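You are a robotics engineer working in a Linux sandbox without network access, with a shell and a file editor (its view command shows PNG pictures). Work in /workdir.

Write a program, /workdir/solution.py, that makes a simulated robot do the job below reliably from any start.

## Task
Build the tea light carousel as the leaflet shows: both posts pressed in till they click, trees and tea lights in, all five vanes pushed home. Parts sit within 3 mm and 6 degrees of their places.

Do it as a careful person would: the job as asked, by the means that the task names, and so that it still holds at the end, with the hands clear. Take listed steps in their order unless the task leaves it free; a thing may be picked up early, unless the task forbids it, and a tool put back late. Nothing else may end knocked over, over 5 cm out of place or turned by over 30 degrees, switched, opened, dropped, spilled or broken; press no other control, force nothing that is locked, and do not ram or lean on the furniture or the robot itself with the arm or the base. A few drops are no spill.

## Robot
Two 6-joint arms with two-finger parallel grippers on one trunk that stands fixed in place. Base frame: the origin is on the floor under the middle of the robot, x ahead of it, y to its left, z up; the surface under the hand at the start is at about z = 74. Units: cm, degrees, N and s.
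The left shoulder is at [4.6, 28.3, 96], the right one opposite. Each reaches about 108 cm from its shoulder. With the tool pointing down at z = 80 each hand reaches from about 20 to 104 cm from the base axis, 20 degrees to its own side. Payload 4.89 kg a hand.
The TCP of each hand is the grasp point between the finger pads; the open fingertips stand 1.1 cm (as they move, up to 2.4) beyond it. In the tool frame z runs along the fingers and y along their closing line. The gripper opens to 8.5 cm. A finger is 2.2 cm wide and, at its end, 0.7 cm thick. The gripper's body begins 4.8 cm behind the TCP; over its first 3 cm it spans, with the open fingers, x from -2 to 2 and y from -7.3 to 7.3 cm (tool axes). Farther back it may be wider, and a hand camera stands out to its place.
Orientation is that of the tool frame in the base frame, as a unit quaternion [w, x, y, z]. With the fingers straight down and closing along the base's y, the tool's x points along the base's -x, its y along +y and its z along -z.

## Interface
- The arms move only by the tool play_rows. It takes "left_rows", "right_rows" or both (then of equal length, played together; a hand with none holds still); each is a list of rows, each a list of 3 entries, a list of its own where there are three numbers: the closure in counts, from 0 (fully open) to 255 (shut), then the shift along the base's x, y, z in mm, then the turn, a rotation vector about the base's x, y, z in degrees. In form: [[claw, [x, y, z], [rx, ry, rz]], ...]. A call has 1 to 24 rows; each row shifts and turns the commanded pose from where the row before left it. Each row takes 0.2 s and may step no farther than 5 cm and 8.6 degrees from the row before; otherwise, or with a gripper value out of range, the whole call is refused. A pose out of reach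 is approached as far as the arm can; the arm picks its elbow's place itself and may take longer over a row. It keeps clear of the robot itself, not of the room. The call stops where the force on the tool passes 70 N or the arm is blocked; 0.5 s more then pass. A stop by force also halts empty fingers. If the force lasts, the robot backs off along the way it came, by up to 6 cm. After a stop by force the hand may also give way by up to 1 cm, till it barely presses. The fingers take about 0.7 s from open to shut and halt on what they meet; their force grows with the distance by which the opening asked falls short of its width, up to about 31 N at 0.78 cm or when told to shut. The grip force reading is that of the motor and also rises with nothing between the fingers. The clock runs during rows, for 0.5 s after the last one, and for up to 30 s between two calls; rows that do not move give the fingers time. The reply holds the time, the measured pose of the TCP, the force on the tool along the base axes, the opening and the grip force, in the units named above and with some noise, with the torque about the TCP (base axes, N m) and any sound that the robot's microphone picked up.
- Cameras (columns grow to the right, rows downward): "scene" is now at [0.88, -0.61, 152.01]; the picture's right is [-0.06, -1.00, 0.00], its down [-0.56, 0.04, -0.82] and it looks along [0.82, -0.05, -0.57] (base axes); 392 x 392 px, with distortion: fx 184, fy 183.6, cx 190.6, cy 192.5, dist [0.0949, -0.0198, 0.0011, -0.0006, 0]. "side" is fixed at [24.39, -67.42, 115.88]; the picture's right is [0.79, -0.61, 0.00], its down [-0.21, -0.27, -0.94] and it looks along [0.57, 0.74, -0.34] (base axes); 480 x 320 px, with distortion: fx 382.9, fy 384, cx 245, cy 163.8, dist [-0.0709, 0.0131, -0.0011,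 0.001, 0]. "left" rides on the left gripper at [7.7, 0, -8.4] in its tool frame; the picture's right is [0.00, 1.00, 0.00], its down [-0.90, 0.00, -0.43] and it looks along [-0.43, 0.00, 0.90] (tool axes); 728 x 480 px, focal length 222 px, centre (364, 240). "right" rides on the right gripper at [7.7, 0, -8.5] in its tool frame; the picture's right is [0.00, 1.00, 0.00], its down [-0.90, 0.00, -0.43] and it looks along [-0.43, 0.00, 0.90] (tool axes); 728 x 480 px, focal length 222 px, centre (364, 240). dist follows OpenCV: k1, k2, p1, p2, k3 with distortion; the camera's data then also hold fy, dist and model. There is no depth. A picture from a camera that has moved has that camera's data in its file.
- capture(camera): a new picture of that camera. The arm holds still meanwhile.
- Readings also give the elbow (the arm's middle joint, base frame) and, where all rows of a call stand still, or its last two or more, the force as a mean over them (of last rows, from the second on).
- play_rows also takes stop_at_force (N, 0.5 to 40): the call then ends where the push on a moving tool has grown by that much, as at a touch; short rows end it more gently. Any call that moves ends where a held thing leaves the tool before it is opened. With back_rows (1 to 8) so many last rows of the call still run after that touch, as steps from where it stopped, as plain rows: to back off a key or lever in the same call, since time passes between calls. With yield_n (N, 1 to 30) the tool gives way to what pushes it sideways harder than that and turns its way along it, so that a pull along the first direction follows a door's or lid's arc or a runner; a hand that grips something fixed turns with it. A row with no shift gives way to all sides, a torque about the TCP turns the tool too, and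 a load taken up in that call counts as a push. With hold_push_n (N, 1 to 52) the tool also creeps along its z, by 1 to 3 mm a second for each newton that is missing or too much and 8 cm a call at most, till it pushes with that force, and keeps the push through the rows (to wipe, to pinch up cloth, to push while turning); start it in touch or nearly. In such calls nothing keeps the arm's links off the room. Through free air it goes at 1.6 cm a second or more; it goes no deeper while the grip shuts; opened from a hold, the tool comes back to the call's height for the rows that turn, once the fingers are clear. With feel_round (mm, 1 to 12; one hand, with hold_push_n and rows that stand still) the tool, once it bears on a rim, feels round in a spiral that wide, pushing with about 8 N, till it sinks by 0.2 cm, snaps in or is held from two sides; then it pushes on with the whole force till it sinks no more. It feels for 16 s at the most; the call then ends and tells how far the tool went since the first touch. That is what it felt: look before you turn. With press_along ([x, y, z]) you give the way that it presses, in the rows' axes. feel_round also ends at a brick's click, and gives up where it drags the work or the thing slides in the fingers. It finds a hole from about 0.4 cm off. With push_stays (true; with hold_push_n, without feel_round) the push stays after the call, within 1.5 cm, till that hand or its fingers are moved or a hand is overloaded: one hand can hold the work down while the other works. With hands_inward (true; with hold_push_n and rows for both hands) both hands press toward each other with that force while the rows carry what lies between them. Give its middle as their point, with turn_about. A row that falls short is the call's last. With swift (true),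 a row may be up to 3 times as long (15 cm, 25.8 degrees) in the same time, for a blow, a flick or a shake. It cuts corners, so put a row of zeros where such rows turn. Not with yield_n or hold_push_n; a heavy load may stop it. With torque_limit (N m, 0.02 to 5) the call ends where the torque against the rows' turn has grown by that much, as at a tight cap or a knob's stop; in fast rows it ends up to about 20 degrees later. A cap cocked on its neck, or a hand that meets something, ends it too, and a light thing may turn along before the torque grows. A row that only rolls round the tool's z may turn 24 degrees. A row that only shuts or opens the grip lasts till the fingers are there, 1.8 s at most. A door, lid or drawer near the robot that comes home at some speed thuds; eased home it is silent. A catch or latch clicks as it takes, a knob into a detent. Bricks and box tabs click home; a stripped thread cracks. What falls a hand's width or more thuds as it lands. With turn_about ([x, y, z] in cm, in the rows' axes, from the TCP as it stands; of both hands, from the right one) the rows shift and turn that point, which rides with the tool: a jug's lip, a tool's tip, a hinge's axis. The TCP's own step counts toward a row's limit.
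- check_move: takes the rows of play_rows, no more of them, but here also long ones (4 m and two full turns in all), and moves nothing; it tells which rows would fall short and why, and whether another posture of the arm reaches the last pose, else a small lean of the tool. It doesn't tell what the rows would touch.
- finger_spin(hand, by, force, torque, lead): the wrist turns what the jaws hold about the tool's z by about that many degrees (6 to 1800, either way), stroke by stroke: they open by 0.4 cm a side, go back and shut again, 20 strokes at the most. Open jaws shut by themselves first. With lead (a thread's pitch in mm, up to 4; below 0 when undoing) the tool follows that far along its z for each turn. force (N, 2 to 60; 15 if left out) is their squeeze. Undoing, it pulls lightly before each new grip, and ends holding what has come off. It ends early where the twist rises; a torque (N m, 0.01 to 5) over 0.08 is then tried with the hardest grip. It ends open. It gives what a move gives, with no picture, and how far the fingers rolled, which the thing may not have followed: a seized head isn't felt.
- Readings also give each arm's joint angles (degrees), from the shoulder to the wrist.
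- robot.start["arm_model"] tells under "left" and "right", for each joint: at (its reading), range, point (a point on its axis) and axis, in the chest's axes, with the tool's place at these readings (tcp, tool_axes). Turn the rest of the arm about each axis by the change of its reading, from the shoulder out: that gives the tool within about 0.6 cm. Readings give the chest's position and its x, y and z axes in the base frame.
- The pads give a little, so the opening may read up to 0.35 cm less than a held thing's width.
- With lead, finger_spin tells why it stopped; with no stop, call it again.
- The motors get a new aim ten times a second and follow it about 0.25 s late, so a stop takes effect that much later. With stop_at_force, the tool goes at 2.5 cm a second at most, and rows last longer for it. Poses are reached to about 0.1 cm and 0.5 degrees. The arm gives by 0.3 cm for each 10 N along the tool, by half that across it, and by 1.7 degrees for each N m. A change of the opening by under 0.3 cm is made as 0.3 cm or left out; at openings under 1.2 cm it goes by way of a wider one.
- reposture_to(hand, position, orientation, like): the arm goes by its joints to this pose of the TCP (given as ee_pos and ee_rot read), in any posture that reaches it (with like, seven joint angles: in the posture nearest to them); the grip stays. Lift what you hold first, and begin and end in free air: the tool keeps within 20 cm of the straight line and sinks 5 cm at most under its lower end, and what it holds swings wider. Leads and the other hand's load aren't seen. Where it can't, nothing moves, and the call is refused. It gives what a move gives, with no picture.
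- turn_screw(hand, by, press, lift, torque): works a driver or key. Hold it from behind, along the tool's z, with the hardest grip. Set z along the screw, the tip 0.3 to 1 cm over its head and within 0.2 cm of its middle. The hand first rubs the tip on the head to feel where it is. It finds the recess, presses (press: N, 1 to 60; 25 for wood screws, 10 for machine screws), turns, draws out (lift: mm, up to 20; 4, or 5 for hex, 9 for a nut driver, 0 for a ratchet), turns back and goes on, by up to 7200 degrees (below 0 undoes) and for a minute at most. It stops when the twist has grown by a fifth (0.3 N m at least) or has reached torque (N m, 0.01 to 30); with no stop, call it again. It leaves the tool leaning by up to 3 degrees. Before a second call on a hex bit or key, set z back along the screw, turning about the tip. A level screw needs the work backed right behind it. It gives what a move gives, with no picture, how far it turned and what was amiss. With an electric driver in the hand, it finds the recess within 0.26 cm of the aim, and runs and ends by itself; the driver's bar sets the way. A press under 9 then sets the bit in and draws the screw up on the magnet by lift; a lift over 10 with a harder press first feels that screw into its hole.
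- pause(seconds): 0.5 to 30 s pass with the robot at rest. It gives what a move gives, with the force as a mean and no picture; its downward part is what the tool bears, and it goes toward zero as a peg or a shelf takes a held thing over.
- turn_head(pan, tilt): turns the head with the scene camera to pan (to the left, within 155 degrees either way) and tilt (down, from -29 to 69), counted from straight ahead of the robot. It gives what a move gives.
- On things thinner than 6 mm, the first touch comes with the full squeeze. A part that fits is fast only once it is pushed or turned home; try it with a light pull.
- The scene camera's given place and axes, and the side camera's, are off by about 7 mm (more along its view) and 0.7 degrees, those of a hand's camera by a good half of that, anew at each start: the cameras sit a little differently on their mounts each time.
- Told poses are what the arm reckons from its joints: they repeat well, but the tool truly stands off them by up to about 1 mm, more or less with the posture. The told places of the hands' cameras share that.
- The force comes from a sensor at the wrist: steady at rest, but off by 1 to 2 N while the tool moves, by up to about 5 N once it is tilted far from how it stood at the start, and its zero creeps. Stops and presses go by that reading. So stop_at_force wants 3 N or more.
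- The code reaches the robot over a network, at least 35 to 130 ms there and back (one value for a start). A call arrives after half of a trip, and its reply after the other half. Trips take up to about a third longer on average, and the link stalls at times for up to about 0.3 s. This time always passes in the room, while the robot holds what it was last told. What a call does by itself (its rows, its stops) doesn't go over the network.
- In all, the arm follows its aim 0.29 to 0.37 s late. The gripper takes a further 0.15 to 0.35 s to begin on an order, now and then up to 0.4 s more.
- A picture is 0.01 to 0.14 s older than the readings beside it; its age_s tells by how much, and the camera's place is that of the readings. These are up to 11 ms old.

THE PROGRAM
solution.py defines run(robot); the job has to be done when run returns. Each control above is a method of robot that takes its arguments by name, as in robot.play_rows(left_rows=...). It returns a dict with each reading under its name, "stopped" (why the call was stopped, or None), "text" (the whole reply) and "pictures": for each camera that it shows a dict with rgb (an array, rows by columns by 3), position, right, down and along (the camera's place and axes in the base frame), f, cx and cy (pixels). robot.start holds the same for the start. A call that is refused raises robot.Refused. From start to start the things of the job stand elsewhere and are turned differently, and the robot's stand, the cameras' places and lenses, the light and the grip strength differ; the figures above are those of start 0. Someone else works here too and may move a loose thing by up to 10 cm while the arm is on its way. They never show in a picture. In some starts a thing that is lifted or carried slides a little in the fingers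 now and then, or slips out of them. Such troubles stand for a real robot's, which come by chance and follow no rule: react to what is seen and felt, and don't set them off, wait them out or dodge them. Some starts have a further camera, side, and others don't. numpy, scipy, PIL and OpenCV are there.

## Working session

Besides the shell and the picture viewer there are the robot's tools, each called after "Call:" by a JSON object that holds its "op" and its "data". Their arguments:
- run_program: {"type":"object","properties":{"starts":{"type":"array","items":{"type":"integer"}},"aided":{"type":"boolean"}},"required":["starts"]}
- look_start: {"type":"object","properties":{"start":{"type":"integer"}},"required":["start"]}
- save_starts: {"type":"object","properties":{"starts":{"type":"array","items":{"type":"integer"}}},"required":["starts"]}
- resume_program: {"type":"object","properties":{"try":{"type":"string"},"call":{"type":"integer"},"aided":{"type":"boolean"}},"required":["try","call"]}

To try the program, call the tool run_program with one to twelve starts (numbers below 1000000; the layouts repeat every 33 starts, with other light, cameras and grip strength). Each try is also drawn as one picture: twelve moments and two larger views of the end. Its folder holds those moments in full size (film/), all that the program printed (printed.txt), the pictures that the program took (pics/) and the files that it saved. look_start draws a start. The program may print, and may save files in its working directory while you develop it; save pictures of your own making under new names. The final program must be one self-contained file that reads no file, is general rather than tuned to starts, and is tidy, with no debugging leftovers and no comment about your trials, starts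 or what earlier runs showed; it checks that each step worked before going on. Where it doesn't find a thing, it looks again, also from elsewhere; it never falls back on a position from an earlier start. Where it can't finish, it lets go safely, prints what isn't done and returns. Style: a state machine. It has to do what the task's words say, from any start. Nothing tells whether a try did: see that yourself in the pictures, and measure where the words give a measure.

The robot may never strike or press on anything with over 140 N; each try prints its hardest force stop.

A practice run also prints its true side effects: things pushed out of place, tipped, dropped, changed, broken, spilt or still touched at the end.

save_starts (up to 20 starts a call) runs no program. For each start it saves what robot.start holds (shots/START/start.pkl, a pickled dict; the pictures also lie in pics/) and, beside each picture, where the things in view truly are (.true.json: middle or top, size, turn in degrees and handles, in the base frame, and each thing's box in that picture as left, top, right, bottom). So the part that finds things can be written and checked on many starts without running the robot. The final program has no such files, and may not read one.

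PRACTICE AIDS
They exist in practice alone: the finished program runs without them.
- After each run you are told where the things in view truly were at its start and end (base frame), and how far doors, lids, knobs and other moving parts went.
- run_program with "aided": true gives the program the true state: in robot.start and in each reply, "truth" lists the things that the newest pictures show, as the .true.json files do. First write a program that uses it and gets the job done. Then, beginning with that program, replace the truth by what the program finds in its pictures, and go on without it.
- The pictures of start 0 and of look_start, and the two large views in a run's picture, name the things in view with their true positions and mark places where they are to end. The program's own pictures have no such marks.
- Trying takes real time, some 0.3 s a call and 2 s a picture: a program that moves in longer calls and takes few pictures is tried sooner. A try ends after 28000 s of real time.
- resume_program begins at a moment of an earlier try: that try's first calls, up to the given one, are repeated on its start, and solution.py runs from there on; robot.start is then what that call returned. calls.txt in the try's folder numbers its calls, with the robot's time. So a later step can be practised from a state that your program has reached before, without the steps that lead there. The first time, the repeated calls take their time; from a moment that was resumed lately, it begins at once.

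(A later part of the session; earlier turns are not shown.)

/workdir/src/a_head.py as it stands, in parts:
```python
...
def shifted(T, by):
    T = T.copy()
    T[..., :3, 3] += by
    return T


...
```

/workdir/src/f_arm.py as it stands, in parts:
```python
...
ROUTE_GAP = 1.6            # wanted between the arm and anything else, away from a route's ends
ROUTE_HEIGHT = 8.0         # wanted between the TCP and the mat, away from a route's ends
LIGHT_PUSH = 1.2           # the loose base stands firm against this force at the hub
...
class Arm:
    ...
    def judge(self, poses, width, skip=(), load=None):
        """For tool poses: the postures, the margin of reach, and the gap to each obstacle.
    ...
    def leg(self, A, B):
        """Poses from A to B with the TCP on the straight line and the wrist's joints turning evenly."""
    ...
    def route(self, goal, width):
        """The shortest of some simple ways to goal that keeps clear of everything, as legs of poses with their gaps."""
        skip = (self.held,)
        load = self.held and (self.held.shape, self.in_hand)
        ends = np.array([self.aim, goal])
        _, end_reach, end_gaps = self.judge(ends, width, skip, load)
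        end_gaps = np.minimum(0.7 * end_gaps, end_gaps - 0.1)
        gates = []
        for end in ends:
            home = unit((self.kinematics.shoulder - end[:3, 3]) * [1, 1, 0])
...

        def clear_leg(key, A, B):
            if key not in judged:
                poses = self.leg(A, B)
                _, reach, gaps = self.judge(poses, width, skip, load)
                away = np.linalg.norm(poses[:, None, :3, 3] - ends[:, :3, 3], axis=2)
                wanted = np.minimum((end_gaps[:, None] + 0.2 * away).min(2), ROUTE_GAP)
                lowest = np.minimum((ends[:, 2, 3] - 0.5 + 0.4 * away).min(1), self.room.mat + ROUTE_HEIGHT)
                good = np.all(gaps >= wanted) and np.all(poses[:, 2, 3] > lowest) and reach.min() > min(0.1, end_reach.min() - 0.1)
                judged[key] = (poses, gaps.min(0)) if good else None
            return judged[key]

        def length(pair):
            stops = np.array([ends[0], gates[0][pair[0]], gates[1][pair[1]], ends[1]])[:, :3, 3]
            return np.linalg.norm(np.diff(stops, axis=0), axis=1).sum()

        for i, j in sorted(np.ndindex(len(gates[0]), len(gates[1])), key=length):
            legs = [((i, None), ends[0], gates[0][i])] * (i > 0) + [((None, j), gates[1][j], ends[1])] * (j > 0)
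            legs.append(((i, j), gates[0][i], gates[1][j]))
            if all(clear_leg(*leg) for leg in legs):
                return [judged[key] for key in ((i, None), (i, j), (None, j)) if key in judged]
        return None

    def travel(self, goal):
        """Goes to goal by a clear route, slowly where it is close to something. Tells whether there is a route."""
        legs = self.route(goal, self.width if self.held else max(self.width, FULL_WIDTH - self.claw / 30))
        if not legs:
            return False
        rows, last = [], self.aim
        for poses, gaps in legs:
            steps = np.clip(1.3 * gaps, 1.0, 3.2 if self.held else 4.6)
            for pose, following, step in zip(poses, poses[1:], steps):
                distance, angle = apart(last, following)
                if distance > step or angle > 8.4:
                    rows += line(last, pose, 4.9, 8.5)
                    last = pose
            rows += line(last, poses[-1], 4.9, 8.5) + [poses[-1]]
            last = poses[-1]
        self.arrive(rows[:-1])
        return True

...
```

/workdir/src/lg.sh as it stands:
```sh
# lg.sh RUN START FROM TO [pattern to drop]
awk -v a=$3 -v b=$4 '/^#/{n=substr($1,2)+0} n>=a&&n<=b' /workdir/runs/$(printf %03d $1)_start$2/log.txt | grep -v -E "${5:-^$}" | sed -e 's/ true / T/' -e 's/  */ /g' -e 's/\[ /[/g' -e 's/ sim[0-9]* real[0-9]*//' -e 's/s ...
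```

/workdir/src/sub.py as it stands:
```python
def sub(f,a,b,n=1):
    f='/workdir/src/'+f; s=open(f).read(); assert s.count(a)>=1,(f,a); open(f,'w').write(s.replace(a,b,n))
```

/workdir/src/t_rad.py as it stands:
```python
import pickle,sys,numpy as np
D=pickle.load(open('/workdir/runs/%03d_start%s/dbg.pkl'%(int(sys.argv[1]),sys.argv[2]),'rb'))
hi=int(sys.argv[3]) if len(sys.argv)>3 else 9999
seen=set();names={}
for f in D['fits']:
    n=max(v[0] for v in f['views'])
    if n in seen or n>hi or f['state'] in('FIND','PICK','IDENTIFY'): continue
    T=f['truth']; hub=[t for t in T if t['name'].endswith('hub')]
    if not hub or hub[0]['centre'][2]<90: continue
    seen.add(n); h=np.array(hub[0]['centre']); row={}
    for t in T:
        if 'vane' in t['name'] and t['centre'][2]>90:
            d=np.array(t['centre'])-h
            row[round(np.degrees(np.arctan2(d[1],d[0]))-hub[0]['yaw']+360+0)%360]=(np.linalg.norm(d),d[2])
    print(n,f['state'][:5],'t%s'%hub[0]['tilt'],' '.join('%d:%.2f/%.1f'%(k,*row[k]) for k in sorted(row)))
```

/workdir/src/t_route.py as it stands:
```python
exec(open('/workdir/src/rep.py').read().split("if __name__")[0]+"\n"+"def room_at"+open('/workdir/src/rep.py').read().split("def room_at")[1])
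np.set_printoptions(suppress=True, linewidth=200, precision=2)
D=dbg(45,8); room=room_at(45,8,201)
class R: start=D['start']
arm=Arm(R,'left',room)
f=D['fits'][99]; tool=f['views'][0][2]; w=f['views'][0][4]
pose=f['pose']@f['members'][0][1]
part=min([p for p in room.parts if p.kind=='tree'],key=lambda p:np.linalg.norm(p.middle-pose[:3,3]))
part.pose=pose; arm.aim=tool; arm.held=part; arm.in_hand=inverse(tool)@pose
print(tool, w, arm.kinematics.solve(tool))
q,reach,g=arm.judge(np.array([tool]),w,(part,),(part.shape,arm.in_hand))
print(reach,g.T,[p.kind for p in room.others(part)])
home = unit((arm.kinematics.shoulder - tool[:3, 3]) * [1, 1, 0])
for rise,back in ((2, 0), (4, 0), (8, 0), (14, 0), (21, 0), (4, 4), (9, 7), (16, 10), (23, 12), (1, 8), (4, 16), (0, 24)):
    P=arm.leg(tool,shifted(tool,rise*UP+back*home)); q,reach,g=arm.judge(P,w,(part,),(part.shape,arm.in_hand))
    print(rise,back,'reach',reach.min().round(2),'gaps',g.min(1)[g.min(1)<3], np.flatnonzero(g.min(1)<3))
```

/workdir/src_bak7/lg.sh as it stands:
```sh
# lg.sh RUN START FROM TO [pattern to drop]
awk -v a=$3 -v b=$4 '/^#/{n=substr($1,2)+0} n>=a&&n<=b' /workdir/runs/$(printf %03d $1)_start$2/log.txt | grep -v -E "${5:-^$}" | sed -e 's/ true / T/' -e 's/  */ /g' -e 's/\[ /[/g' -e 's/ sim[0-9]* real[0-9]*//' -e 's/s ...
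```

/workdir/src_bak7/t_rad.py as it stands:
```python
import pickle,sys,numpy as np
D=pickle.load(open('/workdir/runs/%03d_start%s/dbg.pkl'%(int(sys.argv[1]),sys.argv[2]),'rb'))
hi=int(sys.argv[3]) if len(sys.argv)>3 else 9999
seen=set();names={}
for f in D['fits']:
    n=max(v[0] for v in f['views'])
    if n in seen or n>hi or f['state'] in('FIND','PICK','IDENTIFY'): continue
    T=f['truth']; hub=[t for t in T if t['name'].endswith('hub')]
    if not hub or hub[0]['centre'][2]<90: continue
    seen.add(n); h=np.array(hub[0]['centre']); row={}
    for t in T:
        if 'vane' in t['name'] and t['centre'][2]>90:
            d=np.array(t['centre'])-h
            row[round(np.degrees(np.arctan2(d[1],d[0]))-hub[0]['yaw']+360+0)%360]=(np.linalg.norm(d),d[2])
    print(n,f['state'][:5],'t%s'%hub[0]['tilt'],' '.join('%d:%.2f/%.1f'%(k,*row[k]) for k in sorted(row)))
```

```bash
cd /workdir/src; python3 - <<'E'
from sub import sub
sub('f_arm.py','''        def clear_leg(key, A, B):
            if key not in judged:
                poses = self.leg(A, B)
                _, reach, gaps = self.judge(poses, width, skip, load)
                away = np.linalg.norm(poses[:, None, :3, 3] - ends[:, :3, 3], axis=2)
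                wanted = np.minimum((end_gaps[:, None] + 0.2 * away).min(2), ROUTE_GAP)
                lowest = np.minimum((ends[:, 2, 3] - 0.5 + 0.4 * away).min(1), self.room.mat + ROUTE_HEIGHT)
                good = np.all(gaps >= wanted) and np.all(poses[:, 2, 3] > lowest) and reach.min() > min(0.1, end_reach.min() - 0.1)
                judged[key] = (poses, gaps.min(0)) if good else None
            return judged[key]
''','''        def clear_leg(key, A, B, widening):
            if key not in judged:
                poses = self.leg(A, B)
                judged[key] = poses, *self.judge(poses, width, skip, load)[1:]
            poses, reach, gaps = judged[key]
            away = np.linalg.norm(poses[:, None, :3, 3] - ends[:, :3, 3], axis=2)
            wanted = np.minimum((end_gaps[:, None] + widening * away).min(2), ROUTE_GAP)
            lowest = np.minimum((ends[:, 2, 3] - 0.5 + 0.4 * away).min(1), self.room.mat + ROUTE_HEIGHT)
            return np.all(gaps >= wanted) and np.all(poses[:, 2, 3] > lowest) and reach.min() > min(0.1, end_reach.min() - 0.1)
''')
sub('f_arm.py','''        for i, j in sorted(np.ndindex(len(gates[0]), len(gates[1])), key=length):
            legs = [((i, None), ends[0], gates[0][i])] * (i > 0) + [((None, j), gates[1][j], ends[1])] * (j > 0)
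            legs.append(((i, j), gates[0][i], gates[1][j]))
            if all(clear_leg(*leg) for leg in legs):
                return [judged[key] for key in ((i, None), (i, j), (None, j)) if key in judged]
        return None
''','''        for widening in (WIDENING, 0.0):
            for i, j in sorted(np.ndindex(len(gates[0]), len(gates[1])), key=length):
                legs = [((i, None), ends[0], gates[0][i], widening)] * (i > 0) + [((None, j), gates[1][j], ends[1], widening)] * (j > 0)
                if all(clear_leg(*leg) for leg in legs + [((i, j), gates[0][i], gates[1][j], WIDENING)]):
                    return [judged[key] for key in ((i, None), (i, j), (None, j)) if key in judged]
        return None
''')
sub('f_arm.py','''        for poses, gaps in legs:
            steps = np.clip(1.3 * gaps, 1.0, 3.2 if self.held else 4.6)''','''        for poses, _, gaps in legs:
            steps = np.clip(1.3 * gaps.min(0), 1.0, 3.2 if self.held else 4.6)''')
sub('f_arm.py','''ROUTE_HEIGHT = 8.0 ''','''WIDENING = 0.2             # by how much that gap is to grow for each cm from an end
ROUTE_HEIGHT = 8.0 ''')
sub('f_arm.py','as legs of poses with their gaps.','as legs of poses with their reach and gaps.')
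E
cat >> t_route.py <<'E'
goal=shifted(tool,(-11,-32,3))
L=arm.route(goal,w); print([ (l[0][-1][:3,3], l[2].min().round(2)) for l in L])
E
python3 t_route.py | tail -1; bash lg.sh 45 11 790 990 '^$' 200 | cut -c1-200 | head -120
```

```text
[(array([ 94.49,  36.13, 101.72]), np.float64(0.97)), (array([82.51,  6.94, 88.93]), np.float64(2.73)), (array([83.49,  4.13, 83.72]), np.float64(1.64))]
#795 GAUGE  f245 best base+3 v[797, 799] s0.75 [84.04 5.13 76.42] t0.3 y-0 d[0.01 0.11 -0.04] r0.3 T[83.9 5. 76.4] t0 y-90.0
 f246 best hub+4 v[797, 799] s0.70 [84.14 4.75 93.41] t5.2 y-163 d[-0.08 -0.21 0.07] r2.3 T[84.2 4.8 93.4] t5 y52.0
 f247 best hub v[797, 799] s0.61 [84.19 4.87 93.36] t6.1 y-163 d[0.05 0.12 -0.05] r0.9 T[84.2 4.8 93.4] t5 y52.0
 f248 best vane v[797, 799] s0.81 [83.88 -0.6 93.06] t25.2 y-94 d[-0.06 -0.13 0.14] r0.7 T[83.9 -0.7 93.1] t25 y-94.0
 f249 best vane v[797, 799] s0.79 [89.31 2.88 92.58] t30.3 y-22 d[0.14 -0.15 -0.01] r1.9 T[89.3 2.8 92.7] t30 y-22.0
 f250 best vane v[797, 799] s0.75 [87.65 9.17 92.94] t34.7 y51 d[0.15 0.08 -0.11] r2.1 T[87.6 9.1 92.9] t35 y51.0
 f251 best vane v[797, 799] s0.81 [81.17 9.25 93.6 ] t32.7 y125 d[-0.06 -0.08 -0.05] r1.8 T[81.1 9.2 93.7] t34 y125.0
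 f252 fit hub v[797, 799] s0.62 [84.2 4.88 93.35] t6.1 y-163 d[0. 0.01 -0.01] r0.0 T[84.2 4.8 93.4] t5 y52.0
 f253 best vane v[797, 799] s0.81 [83.88 -0.6 93.06] t25.2 y-94 d[-0.07 -0.14 0.15] r0.8 T[83.9 -0.7 93.1] t25 y-94.0
 f254 best vane v[797, 799] s0.79 [89.31 2.88 92.58] t30.3 y-22 d[0.13 -0.15 -0.01] r1.9 T[89.3 2.8 92.7] t30 y-22.0
 f255 best vane v[797, 799] s0.75 [87.65 9.17 92.94] t34.7 y51 d[0.15 0.07 -0.11] r2.0 T[87.6 9.1 92.9] t35 y51.0
 f256 best vane v[797, 799] s0.81 [81.17 9.25 93.6 ] t32.7 y125 d[-0.07 -0.09 -0.05] r1.8 T[81.1 9.2 93.7] t34 y125.0
 f257 fit hub v[797, 799] s0.62 [84.2 4.88 93.35] t6.1 y-163 d[-0. 0. 0.] r0.0 T[84.2 4.8 93.4] t5 y52.0
#799 CHOOSE  plan left vane [89.31 2.88 92.58] -> [85.39 4.46 93.22] cost 1.0 pitch 6
#799 PUSH_HOME  #800 l 19 [43.97, 43.91, 103.96] [-0.03, 0.32, 0.81] w 8.5 
 #801 r 2 [44.01, -43.97, 104.03] [-0.39, 1.02, -1.12] w 0.0 
 #802 r 22 [96.47, -0.64, 93.04] [-0.25, 1.11, -1.6] w 0.0 
 #803 r 9 [94.12, 0.22, 93.3] [-0.24, 0.76, -1.94] w 0.0 
 #804 r 3 [94.04, 0.19, 93.28] [0.04, 0.99, -1.7] w 0.0 
 #805 r 3 [94.04, 0.19, 93.28] [0.17, 1.03, -1.64] w 0.0 
 #806 r 3 [93.91, 0.19, 93.3] [-0.05, 1.05, -1.64] w 0.0 
 #807 r 3 [93.83, 0.29, 93.29] [0.02, 0.75, -1.67] w 0.0 
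 #808 r 3 [93.83, 0.29, 93.29] [0.07, 0.68, -1.69] w 0.0 
 #809 r 3 [93.72, 0.27, 93.37] [0.19, 0.67, -1.95] w 0.0 
 #810 r 3 [93.62, 0.28, 93.36] [0.01, 0.65, -2.18] w 0.0 
 #811 r 3 [93.62, 0.28, 93.36] [0.02, 0.71, -2.26] w 0.0 
 #812 r 3 [93.52, 0.34, 93.37] [-0.05, 0.83, -2.35] w 0.0 
 #813 r 3 [93.42, 0.36, 93.4] [-0.27, 0.85, -2.31] w 0.0 
 #814 r 3 [93.42, 0.36, 93.39] [-0.29, 0.86, -2.31] w 0.0 
 #815 r 3 [93.32, 0.43, 93.39] [0.1, 0.96, -1.95] w 0.0 
 #816 r 3 [93.22, 0.44, 93.39] [0.41, 0.55, -1.77] w 0.0 
 #817 r 3 [93.22, 0.44, 93.38] [0.35, 0.51, -1.74] w 0.0 
 #818 r 3 [93.16, 0.4, 93.39] [0.94, 0.31, -1.29] w 0.0 
 #819 r 3 [93.07, 0.51, 93.46] [1.47, 0.08, -1.3] w 0.0 
 #820 r 9 [93.25, 0.77, 94.03] [-0.3, 0.82, -1.97] w 0.0 
 #821 r 3 [93.15, 0.74, 94.13] [-0.54, 0.92, -1.85] w 0.0 
 #822 r 3 [93.15, 0.74, 94.12] [-0.52, 0.96, -1.86] w 0.0 
 #823 r 3 [93.05, 0.84, 94.14] [-0.12, 0.46, -1.44] w 0.0 
 #824 r 3 [92.97, 0.82, 94.13] [0.8, 0.4, -1.79] w 0.0 
 #825 r 3 [92.94, 0.8, 94.11] [1.1, 0.34, -1.86] w 0.0 
 #826 r 9 [93.53, 0.58, 94.04] [-0.5, 0.8, -1.4] w 0.0 
 #827 r 13 [96.46, -0.72, 97.05] [0.02, 1.38, -2.18] w 0.0 
#827 GAUGE  f258 best base+3 v[829, 831] s0.69 [83.94 5. 76.51] t0.3 y0 d[-0.1 -0.14 0.09] r0.4 T[83.9 5. 76.4] t0 y-90.0
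 f259 best hub+4 v[829, 831] s0.66 [83.98 5.16 93.49] t4.0 y-163 d[-0.12 0.42 0.05] r4.3 T[84. 5.2 93.4] t4 y54.0
 f260 best hub v[829, 831] s0.49 [83.98 5.12 93.48] t3.5 y-163 d[-0. -0.04 -0.01] r0.6 T[84. 5.2 93.4] t4 y54.0
 f261 best vane v[829, 831] s0.82 [83.83 -0.37 93.42] t26.2 y-92 d[0.01 -0.12 0.05] r0.6 T[83.8 -0.3 93.3] t26 y-93.0
 f262 best vane v[829, 831] s0.74 [89.02 3.35 92.94] t28.2 y-20 d[0.01 0.03 -0.08] r0.7 T[89. 3.4 92.9] t28 y-20.0
 f263 best vane v[829, 831] s0.79 [87.44 9.63 92.89] t32.4 y52 d[0.21 0.26 -0.14] r1.7 T[87.4 9.7 92.8] t33 y51.0
 f264 best vane v[829, 831] s0.76 [80.94 9.59 93.37] t33.3 y124 d[-0. 0.06 -0.04] r0.1 T[80.9 9.7 93.4] t34 y124.0
 f265 fit hub v[829, 831] s0.49 [83.99 5.12 93.48] t3.5 y-163 d[0.01 -0. -0.01] r0.0 T[84. 5.2 93.4] t4 y54.0
 f266 best vane v[829, 831] s0.82 [83.83 -0.37 93.42] t26.1 y-92 d[0. -0.12 0.05] r0.7 T[83.8 -0.3 93.3] t26 y-93.0
 f267 best vane v[829, 831] s0.74 [89.03 3.35 92.94] t28.2 y-20 d[0.01 0.03 -0.07] r0.8 T[89. 3.4 92.9] t28 y-20.0
 f268 best vane v[829, 831] s0.79 [87.44 9.63 92.89] t32.4 y52 d[0.21 0.26 -0.14] r1.7 T[87.4 9.7 92.8] t33 y51.0
 f269 best vane v[829, 831] s0.76 [80.94 9.59 93.36] t33.3 y124 d[-0.01 0.06 -0.03] r0.1 T[80.9 9.7 93.4] t34 y124.0
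 f270 fit hub v[829, 831] s0.49 [83.99 5.12 93.48] t3.5 y-163 d[0. -0. -0.] r0.0 T[84. 5.2 93.4] t4 y54.0
#831 CHOOSE  plan right vane [89.03 3.35 92.94] -> [84.74 6.14 93.42] cost 1.0 pitch 6
#831 PUSH_HOME  #832 r 18 [43.98, -44.0, 103.93] [-0.54, 0.43, -1.03] w 8.53 
 #833 l 2 [43.99, 43.95, 103.96] [-0.05, 0.07, 1.26] w 0.0 
 #834 l 17 [92.08, 16.43, 93.17] [0.47, 0.06, 0.68] w 0.0 
 #835 l 8 [90.71, 14.55, 93.34] [0.28, 0.28, 0.62] w 0.0 
 #836 l 3 [90.63, 14.44, 93.34] [0.53, 0.6, 0.76] w 0.0 
 #837 l 3 [90.63, 14.45, 93.33] [0.58, 0.62, 0.8] w 0.0 
 #838 l 3 [90.54, 14.31, 93.26] [0.84, 0.54, 1.01] w 0.0 
 #839 l 3 [90.54, 14.31, 93.25] [0.9, 0.57, 0.98] w 0.0 
 #840 l 3 [90.48, 14.21, 93.28] [0.94, 0.81, 0.81] w 0.0 
 #841 l 3 [90.48, 14.21, 93.28] [0.96, 0.82, 0.8] w 0.0 
 #842 l 3 [90.35, 14.1, 93.28] [0.67, 0.55, 1.09] w 0.0 
 #843 l 3 [90.35, 14.1, 93.28] [0.68, 0.58, 1.12] w 0.0 
 #844 l 3 [90.25, 14.0, 93.28] [0.38, 0.55, 0.81] w 0.0 
 #845 l 3 [90.18, 13.87, 93.3] [0.47, 0.61, 0.66] w 0.0 
 #846 l 3 [90.18, 13.87, 93.29] [0.52, 0.54, 0.67] w 0.0 
 #847 l 3 [90.1, 13.8, 93.31] [1.14, 1.84, 0.71] w 0.0 
 #848 l 9 [89.93, 13.97, 93.9] [0.35, 0.25, 0.89] w 0.0 
 #849 l 3 [89.85, 13.96, 93.89] [0.48, 0.24, 0.82] w 0.0 
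 #850 l 3 [89.76, 13.89, 93.94] [0.71, 0.88, 0.75] w 0.0 
 #851 l 3 [89.78, 13.83, 93.91] [0.8, 1.33, 0.84] w 0.0 
 #852 l 3 [89.72, 13.79, 93.95] [1.08, 1.51, 1.16] w 0.0 
 #853 l 9 [90.16, 14.28, 93.94] [0.0, 0.2, 0.8] w 0.0 
 #854 l 12 [92.12, 16.48, 97.15] [-0.04, 0.63, 0.03] w 0.0 
#854 GAUGE  f271 best base+3 v[856, 858] s0.75 [83.85 5.07 76.45] t0.3 y-0 d[-0.09 0.08 -0.06] r0.5 T[83.9 5. 76.4] t0 y-90.0
 f272 best hub+4 v[856, 858] s0.70 [83.94 4.88 93.41] t4.6 y-164 d[0.04 -0.31 -0.01] r1.4 T[84. 4.8 93.4] t4 y53.0
 f273 best hub v[856, 858] s0.48 [83.98 4.84 93.37] t5.6 y-164 d[0.04 -0.04 -0.04] r1.6 T[84. 4.8 93.4] t4 y53.0
 f274 best vane v[856, 858] s0.81 [83.69 -0.6 93.21] t25.4 y-94 d[-0.02 -0.08 0.1 ] r1.2 T[83.7 -0.7 93.2] t26 y-93.0
 f275 best vane v[856, 858] s0.74 [88.91 2.97 92.85] t28.8 y-22 d[-0.05 0.02 0.18] r1.4 T[89. 3. 92.9] t29 y-21.0
 f276 best vane v[856, 858] s0.81 [87.23 9.13 92.98] t33.7 y52 d[-0.07 0.1 0.06] r2.0 T[87.3 9.1 93. ] t33 y53.0
 f277 best vane v[856, 858] s0.78 [81.03 9.36 93.36] t33.7 y123 d[-0. 0.05 -0.17] r1.5 T[81. 9.3 93.4] t34 y123.0
 f278 fit hub v[856, 858] s0.48 [83.99 4.86 93.35] t5.6 y-164 d[0. 0.02 -0.02] r0.0 T[84. 4.8 93.4] t4 y53.0
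 f279 best vane v[856, 858] s0.81 [83.7 -0.6 93.21] t25.4 y-94 d[-0.02 -0.1 0.12] r1.3 T[83.7 -0.7 93.2] t26 y-93.0
 f280 best vane v[856, 858] s0.75 [88.9 2.98 92.85] t28.8 y-22 d[-0.06 0. 0.2 ] r1.5 T[89. 3. 92.9] t29 y-21.0
 f281 best vane v[856, 858] s0.81 [87.23 9.13 92.98] t33.7 y52 d[-0.07 0.08 0.08] r2.0 T[87.3 9.1 93. ] t33 y53.0
 f282 best vane v[856, 858] s0.79 [81.03 9.36 93.36] t33.7 y123 d[-0.01 0.03 -0.14] r1.5 T[81. 9.3 93.4] t34 y123.0
 f283 fit hub v[856, 858] s0.48 [83.99 4.85 93.35] t5.6 y-164 d[-0. -0. 0.] r0.0 T[84. 4.8 93.4] t4 y53.0
#858 CHOOSE  plan right vane [83.7 -0.6 93.21] -> [83.95 3.59 93.33] cost 0.1 pitch 6
#860 AIM  f284 best base+3 v[862, 864] s0.74 [83.97 4.92 76.41] t0.3 y0 d[0.12 -0.15 -0.04] r0.6 T[83.9 5. 76.4] t0 y-90.0
 f285 best hub+4 v[862, 864] s0.66 [83.99 4.74 93.46] t5.3 y-163 d[-0.12 0.05 0.15] r0.3 T[84. 4.8 93.4] t4 y53.0
 f286 best hub v[862, 864] s0.57 [83.99 4.76 93.48] t4.2 y-163 d[0. 0.02 0.02] r1.4 T[84. 4.8 93.4] t4 y53.0
#864 PICK  f287 fit vane v[866] s0.71 [83.75 -0.73 93.32] t26.4 y-93 d[-0.02 -0.03 -0.09] r1.2 T[83.7 -0.7 93.2] t26 y-93.0
 f288 fit vane v[866] s0.71 [83.75 -0.73 93.32] t26.4 y-93 d[-0.02 -0.03 -0.09] r1.2 T[83.7 -0.7 93.2] t26 y-93.0
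#868 TURN_HUB  #869 r 24 [89.44, 0.71, 94.85] [-0.3, 0.3, -1.0] w 3.6 
 #870 r 13 [90.88, 4.32, 94.86] [0.0, 0.55, -1.97] w 3.6 
 #871 r 3 [90.77, 4.34, 94.86] [-0.13, 0.29, -1.68] w 3.6 
 #872 r 3 [90.67, 4.38, 94.89] [0.51, 0.14, -1.09] w 3.6 
 #873 r 3 [90.61, 4.35, 94.9] [1.45, 0.28, -1.38] w 3.6 
 #874 r 5 [91.02, 4.41, 94.83] [-0.4, 0.2, -1.1] w 3.6 
#874 RELEASE #878 CHECK  f289 best base+3 v[880, 882] s0.62 [84.03 4.99 76.5 ] t0.3 y0 d[0.06 0.07 0.09] r0.0 T[83.9 5. 76.4] t0 y-90.0
 f290 best hub+4 v[880, 882] s0.60 [83.83 5.16 93.47] t4.6 y-69 d[-0.13 0.15 -0.04] r4.6 T[83.8 5.2 93.4] t3 y146.0
 f291 best hub v[880, 882] s0.56 [83.8 5.11 93.44] t3.9 y-69 d[-0.02 -0.05 -0.03] r0.6 T[83.8 5.2 93.4] t3 y146.0
 f292 fit vane v[880, 882] s0.78 [89.19 5.29 93.43] t26.2 y2 d[0.02 0.03 0.06] r1.2 T[89.2 5.4 93.4] t27 y2.0
 f293 settle vane v[880, 882] s0.78 [89.19 5.28 93.43] t26.2 y2 d[0.03 0.03 0.06] r1.3 T[89.2 5.4 93.4] t27 y2.0
 !!! SETBACK in CHECK 1
#882 CHOOSE  !!! SETBACK in CHOOSE 2
#882 RECOVER #882 SURVEY #907 IDENTIFY  f294 best base+3 v[894, 907, 888, 901] s0.69 [83.98 5.03 76.45] t0.3 y0 d[-0.05 0.04 -0.05] r0.1 T[83.9 5. 76.4] t0 y-90.0
 f295 settle vane v[905, 907, 892, 894] s0.87 [72.77 1.3 75.16] t2.7 y120 d[0.02 0.04 0.1 ] r4.2 T[72.7 1.3 75. ] t0 y120.0
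#907 CHOOSE  !!! SETBACK in CHOOSE 3
#907 RECOVER #907 SURVEY #932 IDENTIFY  f296 best base+3 v[919, 932, 926, 913] s0.69 [83.93 5.04 76.51] t0.3 y0 d[-0.05 0.01 0.06] r0.1 T[83.9 5. 76.4] t0 y-90.0
 f297 settle vane v[932, 919, 930, 917] s0.87 [72.73 1.27 75.12] t0.6 y120 d[-0.03 -0.03 -0.04] r3.3 T[72.7 1.3 75. ] t0 y120.0
#932 CHOOSE  !!! SETBACK in CHOOSE 4
#932 RECOVER #932 SURVEY #957 IDENTIFY  f298 best base+3 v[957, 944, 938, 951] s0.61 [83.9 5.14 76.34] t0.2 y0 d[-0.03 0.09 -0.18] r0.1 T[83.9 5. 76.4] t0 y-90.0
 f299 settle vane v[942, 944, 955, 938] s0.89 [72.7 1.31 75.03] t3.5 y120 d[-0.04 0.04 -0.09] r3.0 T[72.7 1.3 75. ] t0 y120.0
#957 CHOOSE  !!! SETBACK in CHOOSE 5
```

```bash
cd /workdir/src; bash lg.sh 45 11 520 795 '^ +#|best (base|hub)|fit hub|best vane' 170 | cut -c1-170 | grep -v "^ f.*\(settle\|best\)" | head -70; python3 t_rad.py 45 11; cat /workdir/runs/045_start11/printed.txt
```

```text
#524 FIND  f150 settle vane v[526, 528] s0.86 [78.73 -26.54 75.84] t0.8 y-0 d[-0.02 0.01 -0.01] r2.6 T[78.7 -26.5 75.7] t0 y0.0
#528 PICK  f151 fit vane v[530] s0.86 [78.7 -26.57 75.88] t0.5 y0 d[-0.03 -0.03 0.05] r0.9 T[78.7 -26.5 75.7] t0 y0.0
 f152 fit vane v[526, 528, 530] s0.85 [78.73 -26.56 75.84] t0.6 y0 d[-0. -0.01 -0. ] r0.2 T[78.7 -26.5 75.7] t0 y0.0
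 f153 fit vane v[534] s0.73 [78.64 -26.67 78.28] t0.3 y0 d[-0.07 -0.02 0.04] r0.4 T[78.6 -26.6 78.2] t0 y0.0
#534 TRANSPORT #535 ALIGN  f154 fit vane v[537] s0.75 [87.92 -1.73 93.33] t34.9 y-57 d[-0.01 0. 0.01] r0.8 T[88. -1.7 93.2] t35 y-57.0
 target [87.45 -2.73 94.8 ] way [0.54 -0.84 -0.01]
#537 INSERT #553 TURN_HUB #560 RELEASE #563 CHECK  f159 fit vane v[565, 567] s0.78 [80.43 0.73 93.01] t32.8 y-128 d[0.03 -0.13 0.11] r3.3 T[80.4 0.8 92.9] t33 y-128.0
#567 CHOOSE  plan right vane [89.75 -26.5 75.86] -> [84.53 3.88 93.49] cost 0.8 pitch 6
#567 AIM #571 FIND  f164 settle vane v[573, 575] s0.85 [89.75 -26.55 75.85] t1.2 y0 d[0. -0.05 -0.01] r2.4 T[89.7 -26.5 75.7] t0 y0.0
#575 PICK  f165 fit vane v[577] s0.85 [89.73 -26.56 75.9 ] t0.6 y0 d[-0.03 -0.01 0.05] r0.8 T[89.7 -26.5 75.7] t0 y0.0
 f166 fit vane v[573, 575, 577] s0.85 [89.75 -26.56 75.85] t1.0 y0 d[-0. -0.01 0. ] r0.3 T[89.7 -26.5 75.7] t0 y0.0
 f167 fit vane v[581] s0.63 [89.68 -26.7 78.36] t1.0 y1 d[-0.09 -0.02 0.05] r0.6 T[89.7 -26.6 78.3] t0 y1.0
#581 TRANSPORT #582 ALIGN  f168 fit vane v[584] s0.71 [88.06 -1.58 93.56] t34.7 y-56 d[-0.01 -0. 0.01] r0.5 T[88.1 -1.5 93.5] t35 y-57.0
 target [87.55 -2.57 95.05] way [0.55 -0.83 0.01]
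#584 INSERT #601 TURN_HUB #608 RELEASE #611 CHECK  f173 fit vane v[613, 615] s0.78 [80.49 0.88 93.43] t34.5 y-129 d[-0.03 -0.04 0.07] r0.9 T[80.5 0.9 93.4] t34 y-129.0
#615 CHOOSE  plan right vane [89.76 -19.5 75.87] -> [84.59 4.06 93.57] cost 0.9 pitch 6
#615 AIM #619 FIND  f178 settle vane v[621, 623] s0.86 [89.75 -19.53 75.86] t1.0 y0 d[-0.01 -0.03 -0.01] r3.3 T[89.7 -19.5 75.7] t0 y0.0
#623 PICK  f179 fit vane v[625] s0.85 [89.69 -19.56 75.91] t0.5 y0 d[-0.05 -0.03 0.05] r0.7 T[89.7 -19.5 75.7] t0 y0.0
 f180 fit vane v[621, 623, 625] s0.85 [89.73 -19.55 75.86] t0.8 y0 d[-0.01 -0.02 0. ] r0.3 T[89.7 -19.5 75.7] t0 y0.0
 f181 fit vane v[629] s0.64 [89.72 -19.56 78.37] t0.6 y0 d[-0.03 -0.01 0.05] r0.6 T[89.7 -19.5 78.2] t0 y0.0
#629 TRANSPORT #630 ALIGN  f182 fit vane v[632] s0.76 [88.19 -1.38 94.11] t30.8 y-56 d[0.01 0.01 -0. ] r0.1 T[88.2 -1.3 94. ] t31 y-56.0
 target [87.65 -2.19 95.78] way [0.56 -0.82 0.09]
#632 INSERT #647 TURN_HUB #654 RELEASE #657 CHECK  f187 fit vane v[659, 661] s0.78 [80.47 1.06 93.5 ] t34.6 y-130 d[-0.05 -0.02 0.05] r0.8 T[80.4 1.1 93.5] t35 y-130.0
#661 CHOOSE  plan right vane [89.69 -12.51 75.9 ] -> [84.61 4.2 93.55] cost 1.0 pitch 6
#661 AIM #666 FIND  f192 settle vane v[668, 670] s0.88 [89.78 -12.61 75.83] t1.3 y0 d[0.08 -0.1 -0.07] r0.8 T[89.7 -12.5 75.7] t0 y0.0
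#670 PICK  f193 fit vane v[672] s0.87 [89.73 -12.57 75.91] t0.8 y0 d[-0.05 0.04 0.09] r0.7 T[89.7 -12.5 75.7] t0 y0.0
 f194 fit vane v[668, 670, 672] s0.87 [89.78 -12.59 75.82] t1.3 y0 d[0. 0.02 -0.01] r0.1 T[89.7 -12.5 75.7] t0 y0.0
 f195 fit vane v[676] s0.79 [89.68 -12.65 78.31] t1.4 y0 d[-0.1 -0.01 0.07] r0.4 T[89.7 -12.6 78.2] t0 y0.0
#676 TRANSPORT #677 ALIGN  f196 fit vane v[679] s0.79 [88.11 -1.21 94.13] t29.7 y-56 d[-0.01 -0. 0.01] r0.4 T[88.1 -1.2 94. ] t28 y-57.0
 target [87.66 -2.06 95.76] way [0.55 -0.83 0.1 ]
#679 INSERT #693 TURN_HUB #700 RELEASE #703 CHECK  f200 fit vane v[705, 707] s0.78 [89.08 3.45 93.16] t28.2 y-18 d[0.04 0.04 0.03] r2.6 T[89. 3.5 93.1] t28 y-18.0
#707 CHOOSE  plan right vane [89.04 3.41 93.13] -> [85.21 4.84 93.37] cost 1.0 pitch 6
#707 INSPECT  f203 best turntable+2 v[709, 711] s0.79 [84.05 4.9 78.68] t0.3 y90 d[-0.02 -0.07 0.03] r1.2 T[83.9 5. 78.6] t0 y90.0
 f204 fit tree v[709, 711] s0.82 [84.07 2.02 80.65] t0.6 y90 d[0.02 0.01 -0.03] r0.4 T[83.9 2.1 80.5] t0 y-74.0
 f205 fit tree v[709, 711] s0.83 [84.06 7.79 80.67] t0.7 y90 d[-0.01 -0.02 0.01] r0.8 T[84. 7.9 80.5] t0 y-65.0
 f206 fit light v[709, 711] s0.67 [77.16 4.93 78.02] t0.3 y0 d[0.02 0.02 0. ] r0.0 T[77.1 5. 77.7] t0 y-52.0
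 f207 fit light v[709, 711] s0.71 [91.02 5.01 78.08] t0.3 y0 d[0.08 0.03 -0. ] r0.0 T[90.8 5.1 77.7] t0 y-46.0
 f224 fit vane v[717, 719] s0.10 [78.9 3.47 93.48] t31.0 y-162 d[0.08 -0.19 0.03] r2.6 T[83.8 -0.2 93.3] t28 y-93.0
 f228 fit vane v[721, 723] s0.15 [78.94 3.26 93.47] t30.6 y-160 d[0.12 -0.4 0.05] r4.5 T[83.8 -0.2 93.3] t28 y-93.0
#723 SURVEY #749 IDENTIFY  f231 settle vane v[736, 749, 734, 747] s0.87 [72.74 1.26 75.06] t1.5 y120 d[0.29 -0.08 -0.15] r1.5 T[72.7 1.3 75. ] t0 y120.0
#749 CHOOSE  plan left vane [89.04 3.51 93.22] -> [83.15 6.26 93.46] cost 1.0 pitch 6
#749 PUSH_HOME #772 GAUGE #776 CHOOSE  plan left vane [89.11 2.97 92.74] -> [83.49 5.9 93.44] cost 1.0 pitch 6
#776 PUSH_HOME #795 GAUGE 
465 ALIGN t1 
474 CHECK t0 
478 AIM t0 
492 ALIGN t0 0:7.84/-0.1
519 CHECK t5 0:5.50/-0.6
524 AIM t5 0:5.50/-0.6
537 ALIGN t5 0:5.49/-0.5 72:7.91/-0.2
567 CHECK t5 74:5.43/-0.5 359:5.39/-0.5
571 AIM t5 74:5.43/-0.5 359:5.39/-0.5
584 ALIGN t5 74:5.43/-0.5 146:7.79/0.1 359:5.39/-0.5
615 CHECK t5 70:5.42/-0.6 144:5.34/0.0 358:5.45/-0.6
619 AIM t5 70:5.42/-0.6 144:5.34/0.0 358:5.45/-0.6
632 ALIGN t5 70:5.42/-0.6 143:5.40/-0.1 217:7.79/0.6 358:5.44/-0.5
661 CHECK t5 70:5.47/-0.8 143:5.38/-0.6 215:5.40/0.1 358:5.46/-0.2
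666 AIM t5 70:5.47/-0.8 143:5.38/-0.6 215:5.40/0.1 358:5.46/-0.2
679 ALIGN t5 70:5.47/-0.8 143:5.38/-0.6 215:5.40/0.1 287:7.82/0.6 358:5.46/-0.2
707 CHECK t3 70:5.87/-0.4 216:5.40/-0.1 289:5.38/-0.3 359:5.50/-0.5
711 INSPE t3 70:5.87/-0.4 216:5.40/-0.1 289:5.38/-0.3 359:5.50/-0.5
715 INSPE t3 70:5.87/-0.4 216:5.40/-0.1 289:5.38/-0.3 359:5.50/-0.5
719 INSPE t3 70:5.87/-0.4 216:5.40/-0.1 289:5.38/-0.3 359:5.50/-0.5
723 INSPE t3 70:5.87/-0.4 216:5.40/-0.1 289:5.38/-0.3 359:5.50/-0.5
776 GAUGE t5 0:5.50/-0.5 72:5.69/0.1 215:5.41/-0.2 288:5.36/-0.7
799 GAUGE t5 0:5.50/-0.5 73:5.39/0.3 215:5.52/-0.3 287:5.52/-0.7
831 GAUGE t4 71:5.46/0.0 214:5.50/-0.1 286:5.34/-0.5 359:5.67/-0.6
858 GAUGE t4 71:5.41/0.0 214:5.51/-0.2 287:5.34/-0.5 359:5.44/-0.4
864 AIM t4 71:5.41/0.0 214:5.51/-0.2 287:5.34/-0.5 359:5.44/-0.4
882 CHECK t3 72:5.42/-0.1 216:5.40/0.0 287:5.36/-0.4 359:5.54/-0.5
IDENTIFY: the base was not found
IDENTIFY: the base was not found
IDENTIFY: the base was not found
miss tree; miss tree; miss post; miss post; CHOOSE: there is no way to fit a vane
CHOOSE: there is no way to fit a vane
CHOOSE: there is no way to fit a vane
CHOOSE: there is no way to fit a vane
CHOOSE: there is no way to fit a vane
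too long
calls 982 sim 1776 real 2255
```

```bash
cd /workdir/src; bash lg.sh 45 11 679 708 '^$' 200 | cut -c1-200; ls /workdir/runs/045_start11/v70*.png /workdir/runs/045_start11/v6[5-9]*.png; sed -n 690,708p /workdir/runs/045_start11/calls.txt | cut -c1-200
```

```text
#679 INSERT  #680 r 5 [87.74, -2.25, 95.81] [-0.31, 1.04, -1.44] w 3.6 
 #681 r 3 [87.64, -2.19, 95.82] [-0.5, 1.4, -1.35] w 3.6 
 #682 r 3 [87.63, -2.06, 95.81] [-0.88, 1.61, -1.49] w 3.6 
 #683 r 3 [87.49, -1.88, 95.8] [-0.64, 1.37, -1.17] w 3.6 
 #684 r 3 [87.39, -1.77, 95.8] [-0.57, 1.34, -1.13] w 3.6 
 #685 r 3 [87.4, -1.68, 95.78] [-0.51, 1.48, -1.21] w 3.6 
 #686 r 3 [87.27, -1.49, 95.76] [-0.64, 1.11, -1.07] w 3.6 
 #687 r 3 [87.17, -1.42, 95.76] [-0.04, 1.0, -1.22] w 3.6 
 #688 r 3 [87.07, -1.31, 95.67] [-0.2, 1.3, -1.23] w 3.6 
 #689 r 3 [87.06, -1.2, 95.66] [-0.49, 1.31, -1.03] w 3.6 
 #690 r 3 [86.97, -1.03, 95.66] [-0.35, 0.6, -1.33] w 3.6 
 #691 r 3 [86.84, -0.94, 95.66] [-0.31, 1.4, -1.05] w 3.6 
 #692 r 3 [86.76, -0.85, 95.65] [0.16, 0.77, -1.02] w 3.6 
 #693 r 3 [86.76, -0.77, 95.66] [0.47, -0.08, -1.03] w 3.6 
#693 TURN_HUB  #694 r 21 [90.36, 2.02, 94.92] [-0.81, 0.74, -1.38] w 3.6 heard: thud
 #695 r 3 [90.35, 2.03, 94.92] [-0.82, 0.63, -1.79] w 3.6 
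 #696 r 3 [90.18, 2.1, 94.95] [-0.63, 0.88, -1.74] w 3.6 
 #697 r 3 [90.07, 2.1, 94.96] [-0.48, 0.68, -1.73] w 3.6 
 #698 r 3 [89.99, 2.15, 94.97] [0.31, 0.68, -1.35] w 3.6 
 #699 r 3 [89.91, 2.14, 94.99] [1.53, 0.73, -1.32] w 3.6 
 #700 r 4 [90.2, 2.08, 94.97] [-0.8, 0.9, -1.9] w 3.6 
#700 RELEASE #703 CHECK  f198 best base+3 v[705, 707] s0.70 [84.01 5.01 76.48] t0.3 y1 d[-0.06 0.02 0.02] r0.1 T[83.9 5. 76.4] t0 y-90.0
 f199 best hub+5 v[705, 707] s0.55 [84.01 5.26 93.39] t1.9 y-163 d[0.07 0.23 -0.1 ] r2.3 T[83.9 5.2 93.4] t3 y53.0
 f200 fit vane v[705, 707] s0.78 [89.08 3.45 93.16] t28.2 y-18 d[0.04 0.04 0.03] r2.6 T[89. 3.5 93.1] t28 y-18.0
 f201 settle vane v[705, 707] s0.78 [89.08 3.41 93.21] t27.8 y-17 d[0.03 -0. 0.08] r3.8 T[89. 3.5 93.1] t28 y-18.0
#707 CHOOSE  plan right vane [89.04 3.41 93.13] -> [85.21 4.84 93.37] cost 1.0 pitch 6
#707 INSPECT  f202 best base+3 v[709, 711] s0.79 [84.05 4.94 76.45] t0.3 y0 d[0.04 -0.07 -0.03] r0.2 
 f203 best turntable+2 v[709, 711] s0.79 [84.05 4.9 78.68] t0.3 y90 d[-0.02 -0.07 0.03] r1.2 T[83.9 5. 78.6] t0 y90.0
 f204 fit tree v[709, 711] s0.82 [84.07 2.02 80.65] t0.6 y90 d[0.02 0.01 -0.03] r0.4 T[83.9 2.1 80.5] t0 y-74.0
 f205 fit tree v[709, 711] s0.83 [84.06 7.79 80.67] t0.7 y90 d[-0.01 -0.02 0.01] r0.8 T[84. 7.9 80.5] t0 y-65.0
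 f206 fit light v[709, 711] s0.67 [77.16 4.93 78.02] t0.3 y0 d[0.02 0.02 0. ] r0.0 T[77.1 5. 77.7] t0 y-52.0
 f207 fit light v[709, 711] s0.71 [91.02 5.01 78.08] t0.3 y0 d[0.08 0.03 -0. ] r0.0 T[90.8 5.1 77.7] t0 y-46.0
 f208 best base+3 v[713, 715] s0.70 [83.97 4.98 76.45] t0.3 y0 d[-0.07 0.04 0. ] r0.2 T[83.9 5. 76.4] t0 y-90.0
 f209 best hub+5 v[713, 715] s0.52 [84.05 5.25 93.44] t2.7 y-163 d[0.07 0.01 0.08] r0.8 T[83.9 5.2 93.4] t3 y53.0
 f210 best vane v[713, 715] s0.14 [78.89 3.78 93.42] t29.5 y-164 d[0. 0. -0.] r2.4 T[83.8 -0.2 93.3] t28 y-93.0
 f211 best vane v[713, 715] s0.72 [83.83 -0.3 93.42] t28.8 y-92 d[-0.02 -0.19 -0.05] r1.2 T[83.8 -0.2 93.3] t28 y-93.0
 f212 best vane v[713, 715] s0.76 [89.15 3.44 93.18] t28.1 y-19 d[0.07 0.03 -0.02] r2.3 T[89. 3.5 93.1] t28 y-18.0
 f213 best vane v[713, 715] s0.82 [87.38 9.48 92.96] t30.4 y51 d[0.03 0.02 -0.04] r0.3 T[87.3 9.5 92.9] t31 y51.0
 f214 best vane v[713, 715] s0.76 [80.77 10.07 93.01] t32.5 y123 d[-0.28 0.37 -0.13] r2.0 T[80.7 10.1 93. ] t33 y122.0
 f215 fit hub v[713, 715] s0.49 [83.98 5.13 93.46] t2.7 y-163 d[-0.07 -0.12 0.02] r0.0 T[83.9 5.2 93.4] t3 y53.0
 f216 best vane v[713, 715] s0.14 [78.9 3.77 93.43] t29.4 y-164 d[0.08 0.11 -0.01] r2.5 T[83.8 -0.2 93.3] t28 y-93.0
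 f217 best vane v[713, 715] s0.72 [83.83 -0.3 93.43] t28.9 y-92 d[0.05 -0.07 -0.06] r1.3 T[83.8 -0.2 93.3] t28 y-93.0
 f218 best vane v[713, 715] s0.77 [89.15 3.43 93.19] t28.1 y-18 d[0.14 0.15 -0.03] r2.5 T[89. 3.5 93.1] t28 y-18.0
 f219 best vane v[713, 715] s0.82 [87.38 9.48 92.96] t30.4 y51 d[0.1 0.14 -0.06] r0.3 T[87.3 9.5 92.9] t31 y51.0
 f220 best vane v[713, 715] s0.76 [80.76 10.06 93.02] t32.5 y123 d[-0.22 0.49 -0.14] r2.2 T[80.7 10.1 93. ] t33 y122.0
 f221 fit hub v[713, 715] s0.49 [83.98 5.13 93.46] t2.7 y-163 d[-0. -0. 0.] r0.0 T[83.9 5.2 93.4] t3 y53.0
 f222 best base+3 v[717, 719] s0.66 [84.04 4.97 76.42] t0.3 y0 d[0.07 -0.02 -0.03] r0.3 T[83.9 5. 76.4] t0 y-90.0
 f223 best hub+5 v[717, 719] s0.58 [83.98 5.15 93.49] t2.4 y-163 d[-0.06 0.04 0.07] r0.5 T[83.9 5.2 93.4] t3 y53.0
 f224 fit vane v[717, 719] s0.10 [78.9 3.47 93.48] t31.0 y-162 d[0.08 -0.19 0.03] r2.6 T[83.8 -0.2 93.3] t28 y-93.0
 f225 settle vane v[717, 719] s0.22 [78.99 3.47 94.39] t17.8 y-166 d[0.1 -0.31 0.95] r18.9 T[83.8 -0.2 93.3] t28 y-93.0
 f226 best base+3 v[721, 723] s0.69 [84.02 4.99 76.39] t0.3 y0 d[-0.01 0.02 -0.02] r0.2 T[83.9 5. 76.4] t0 y-90.0
 f227 best hub+5 v[721, 723] s0.60 [83.98 5.14 93.46] t2.4 y-163 d[0.02 -0.03 -0.01] r0.3 T[83.9 5.2 93.4] t3 y53.0
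 f228 fit vane v[721, 723] s0.15 [78.94 3.26 93.47] t30.6 y-160 d[0.12 -0.4 0.05] r4.5 T[83.8 -0.2 93.3] t28 y-93.0
 f229 settle vane v[721, 723] s0.18 [77.86 3.62 93.56] t17.3 y-172 d[-1.04 -0.16 0.15] r46.5 T[83.8 -0.2 93.3] t28 y-93.0
/workdir/runs/045_start11/v659.png
/workdir/runs/045_start11/v661.png
/workdir/runs/045_start11/v664.png
/workdir/runs/045_start11/v666.png
/workdir/runs/045_start11/v668.png
/workdir/runs/045_start11/v670.png
/workdir/runs/045_start11/v672.png
/workdir/runs/045_start11/v676.png
/workdir/runs/045_start11/v679.png
/workdir/runs/045_start11/v705.png
/workdir/runs/045_start11/v707.png
/workdir/runs/045_start11/v709.png
690 1246.1 s play_rows
691 1247.4 s play_rows
692 1248.6 s play_rows
693 1249.9 s play_rows
694 1254.8 s play_rows
695 1256.1 s play_rows
696 1257.3 s play_rows
697 1258.6 s play_rows
698 1259.9 s play_rows
699 1261.2 s play_rows
700 1262.6 s play_rows
701 1263.5 s play_rows
702 1265.0 s play_rows
703 1267.0 s play_rows
704 1268.5 s play_rows
705 1268.5 s capture
706 1272.3 s play_rows
707 1272.3 s capture
708 1280.5 s play_rows
```

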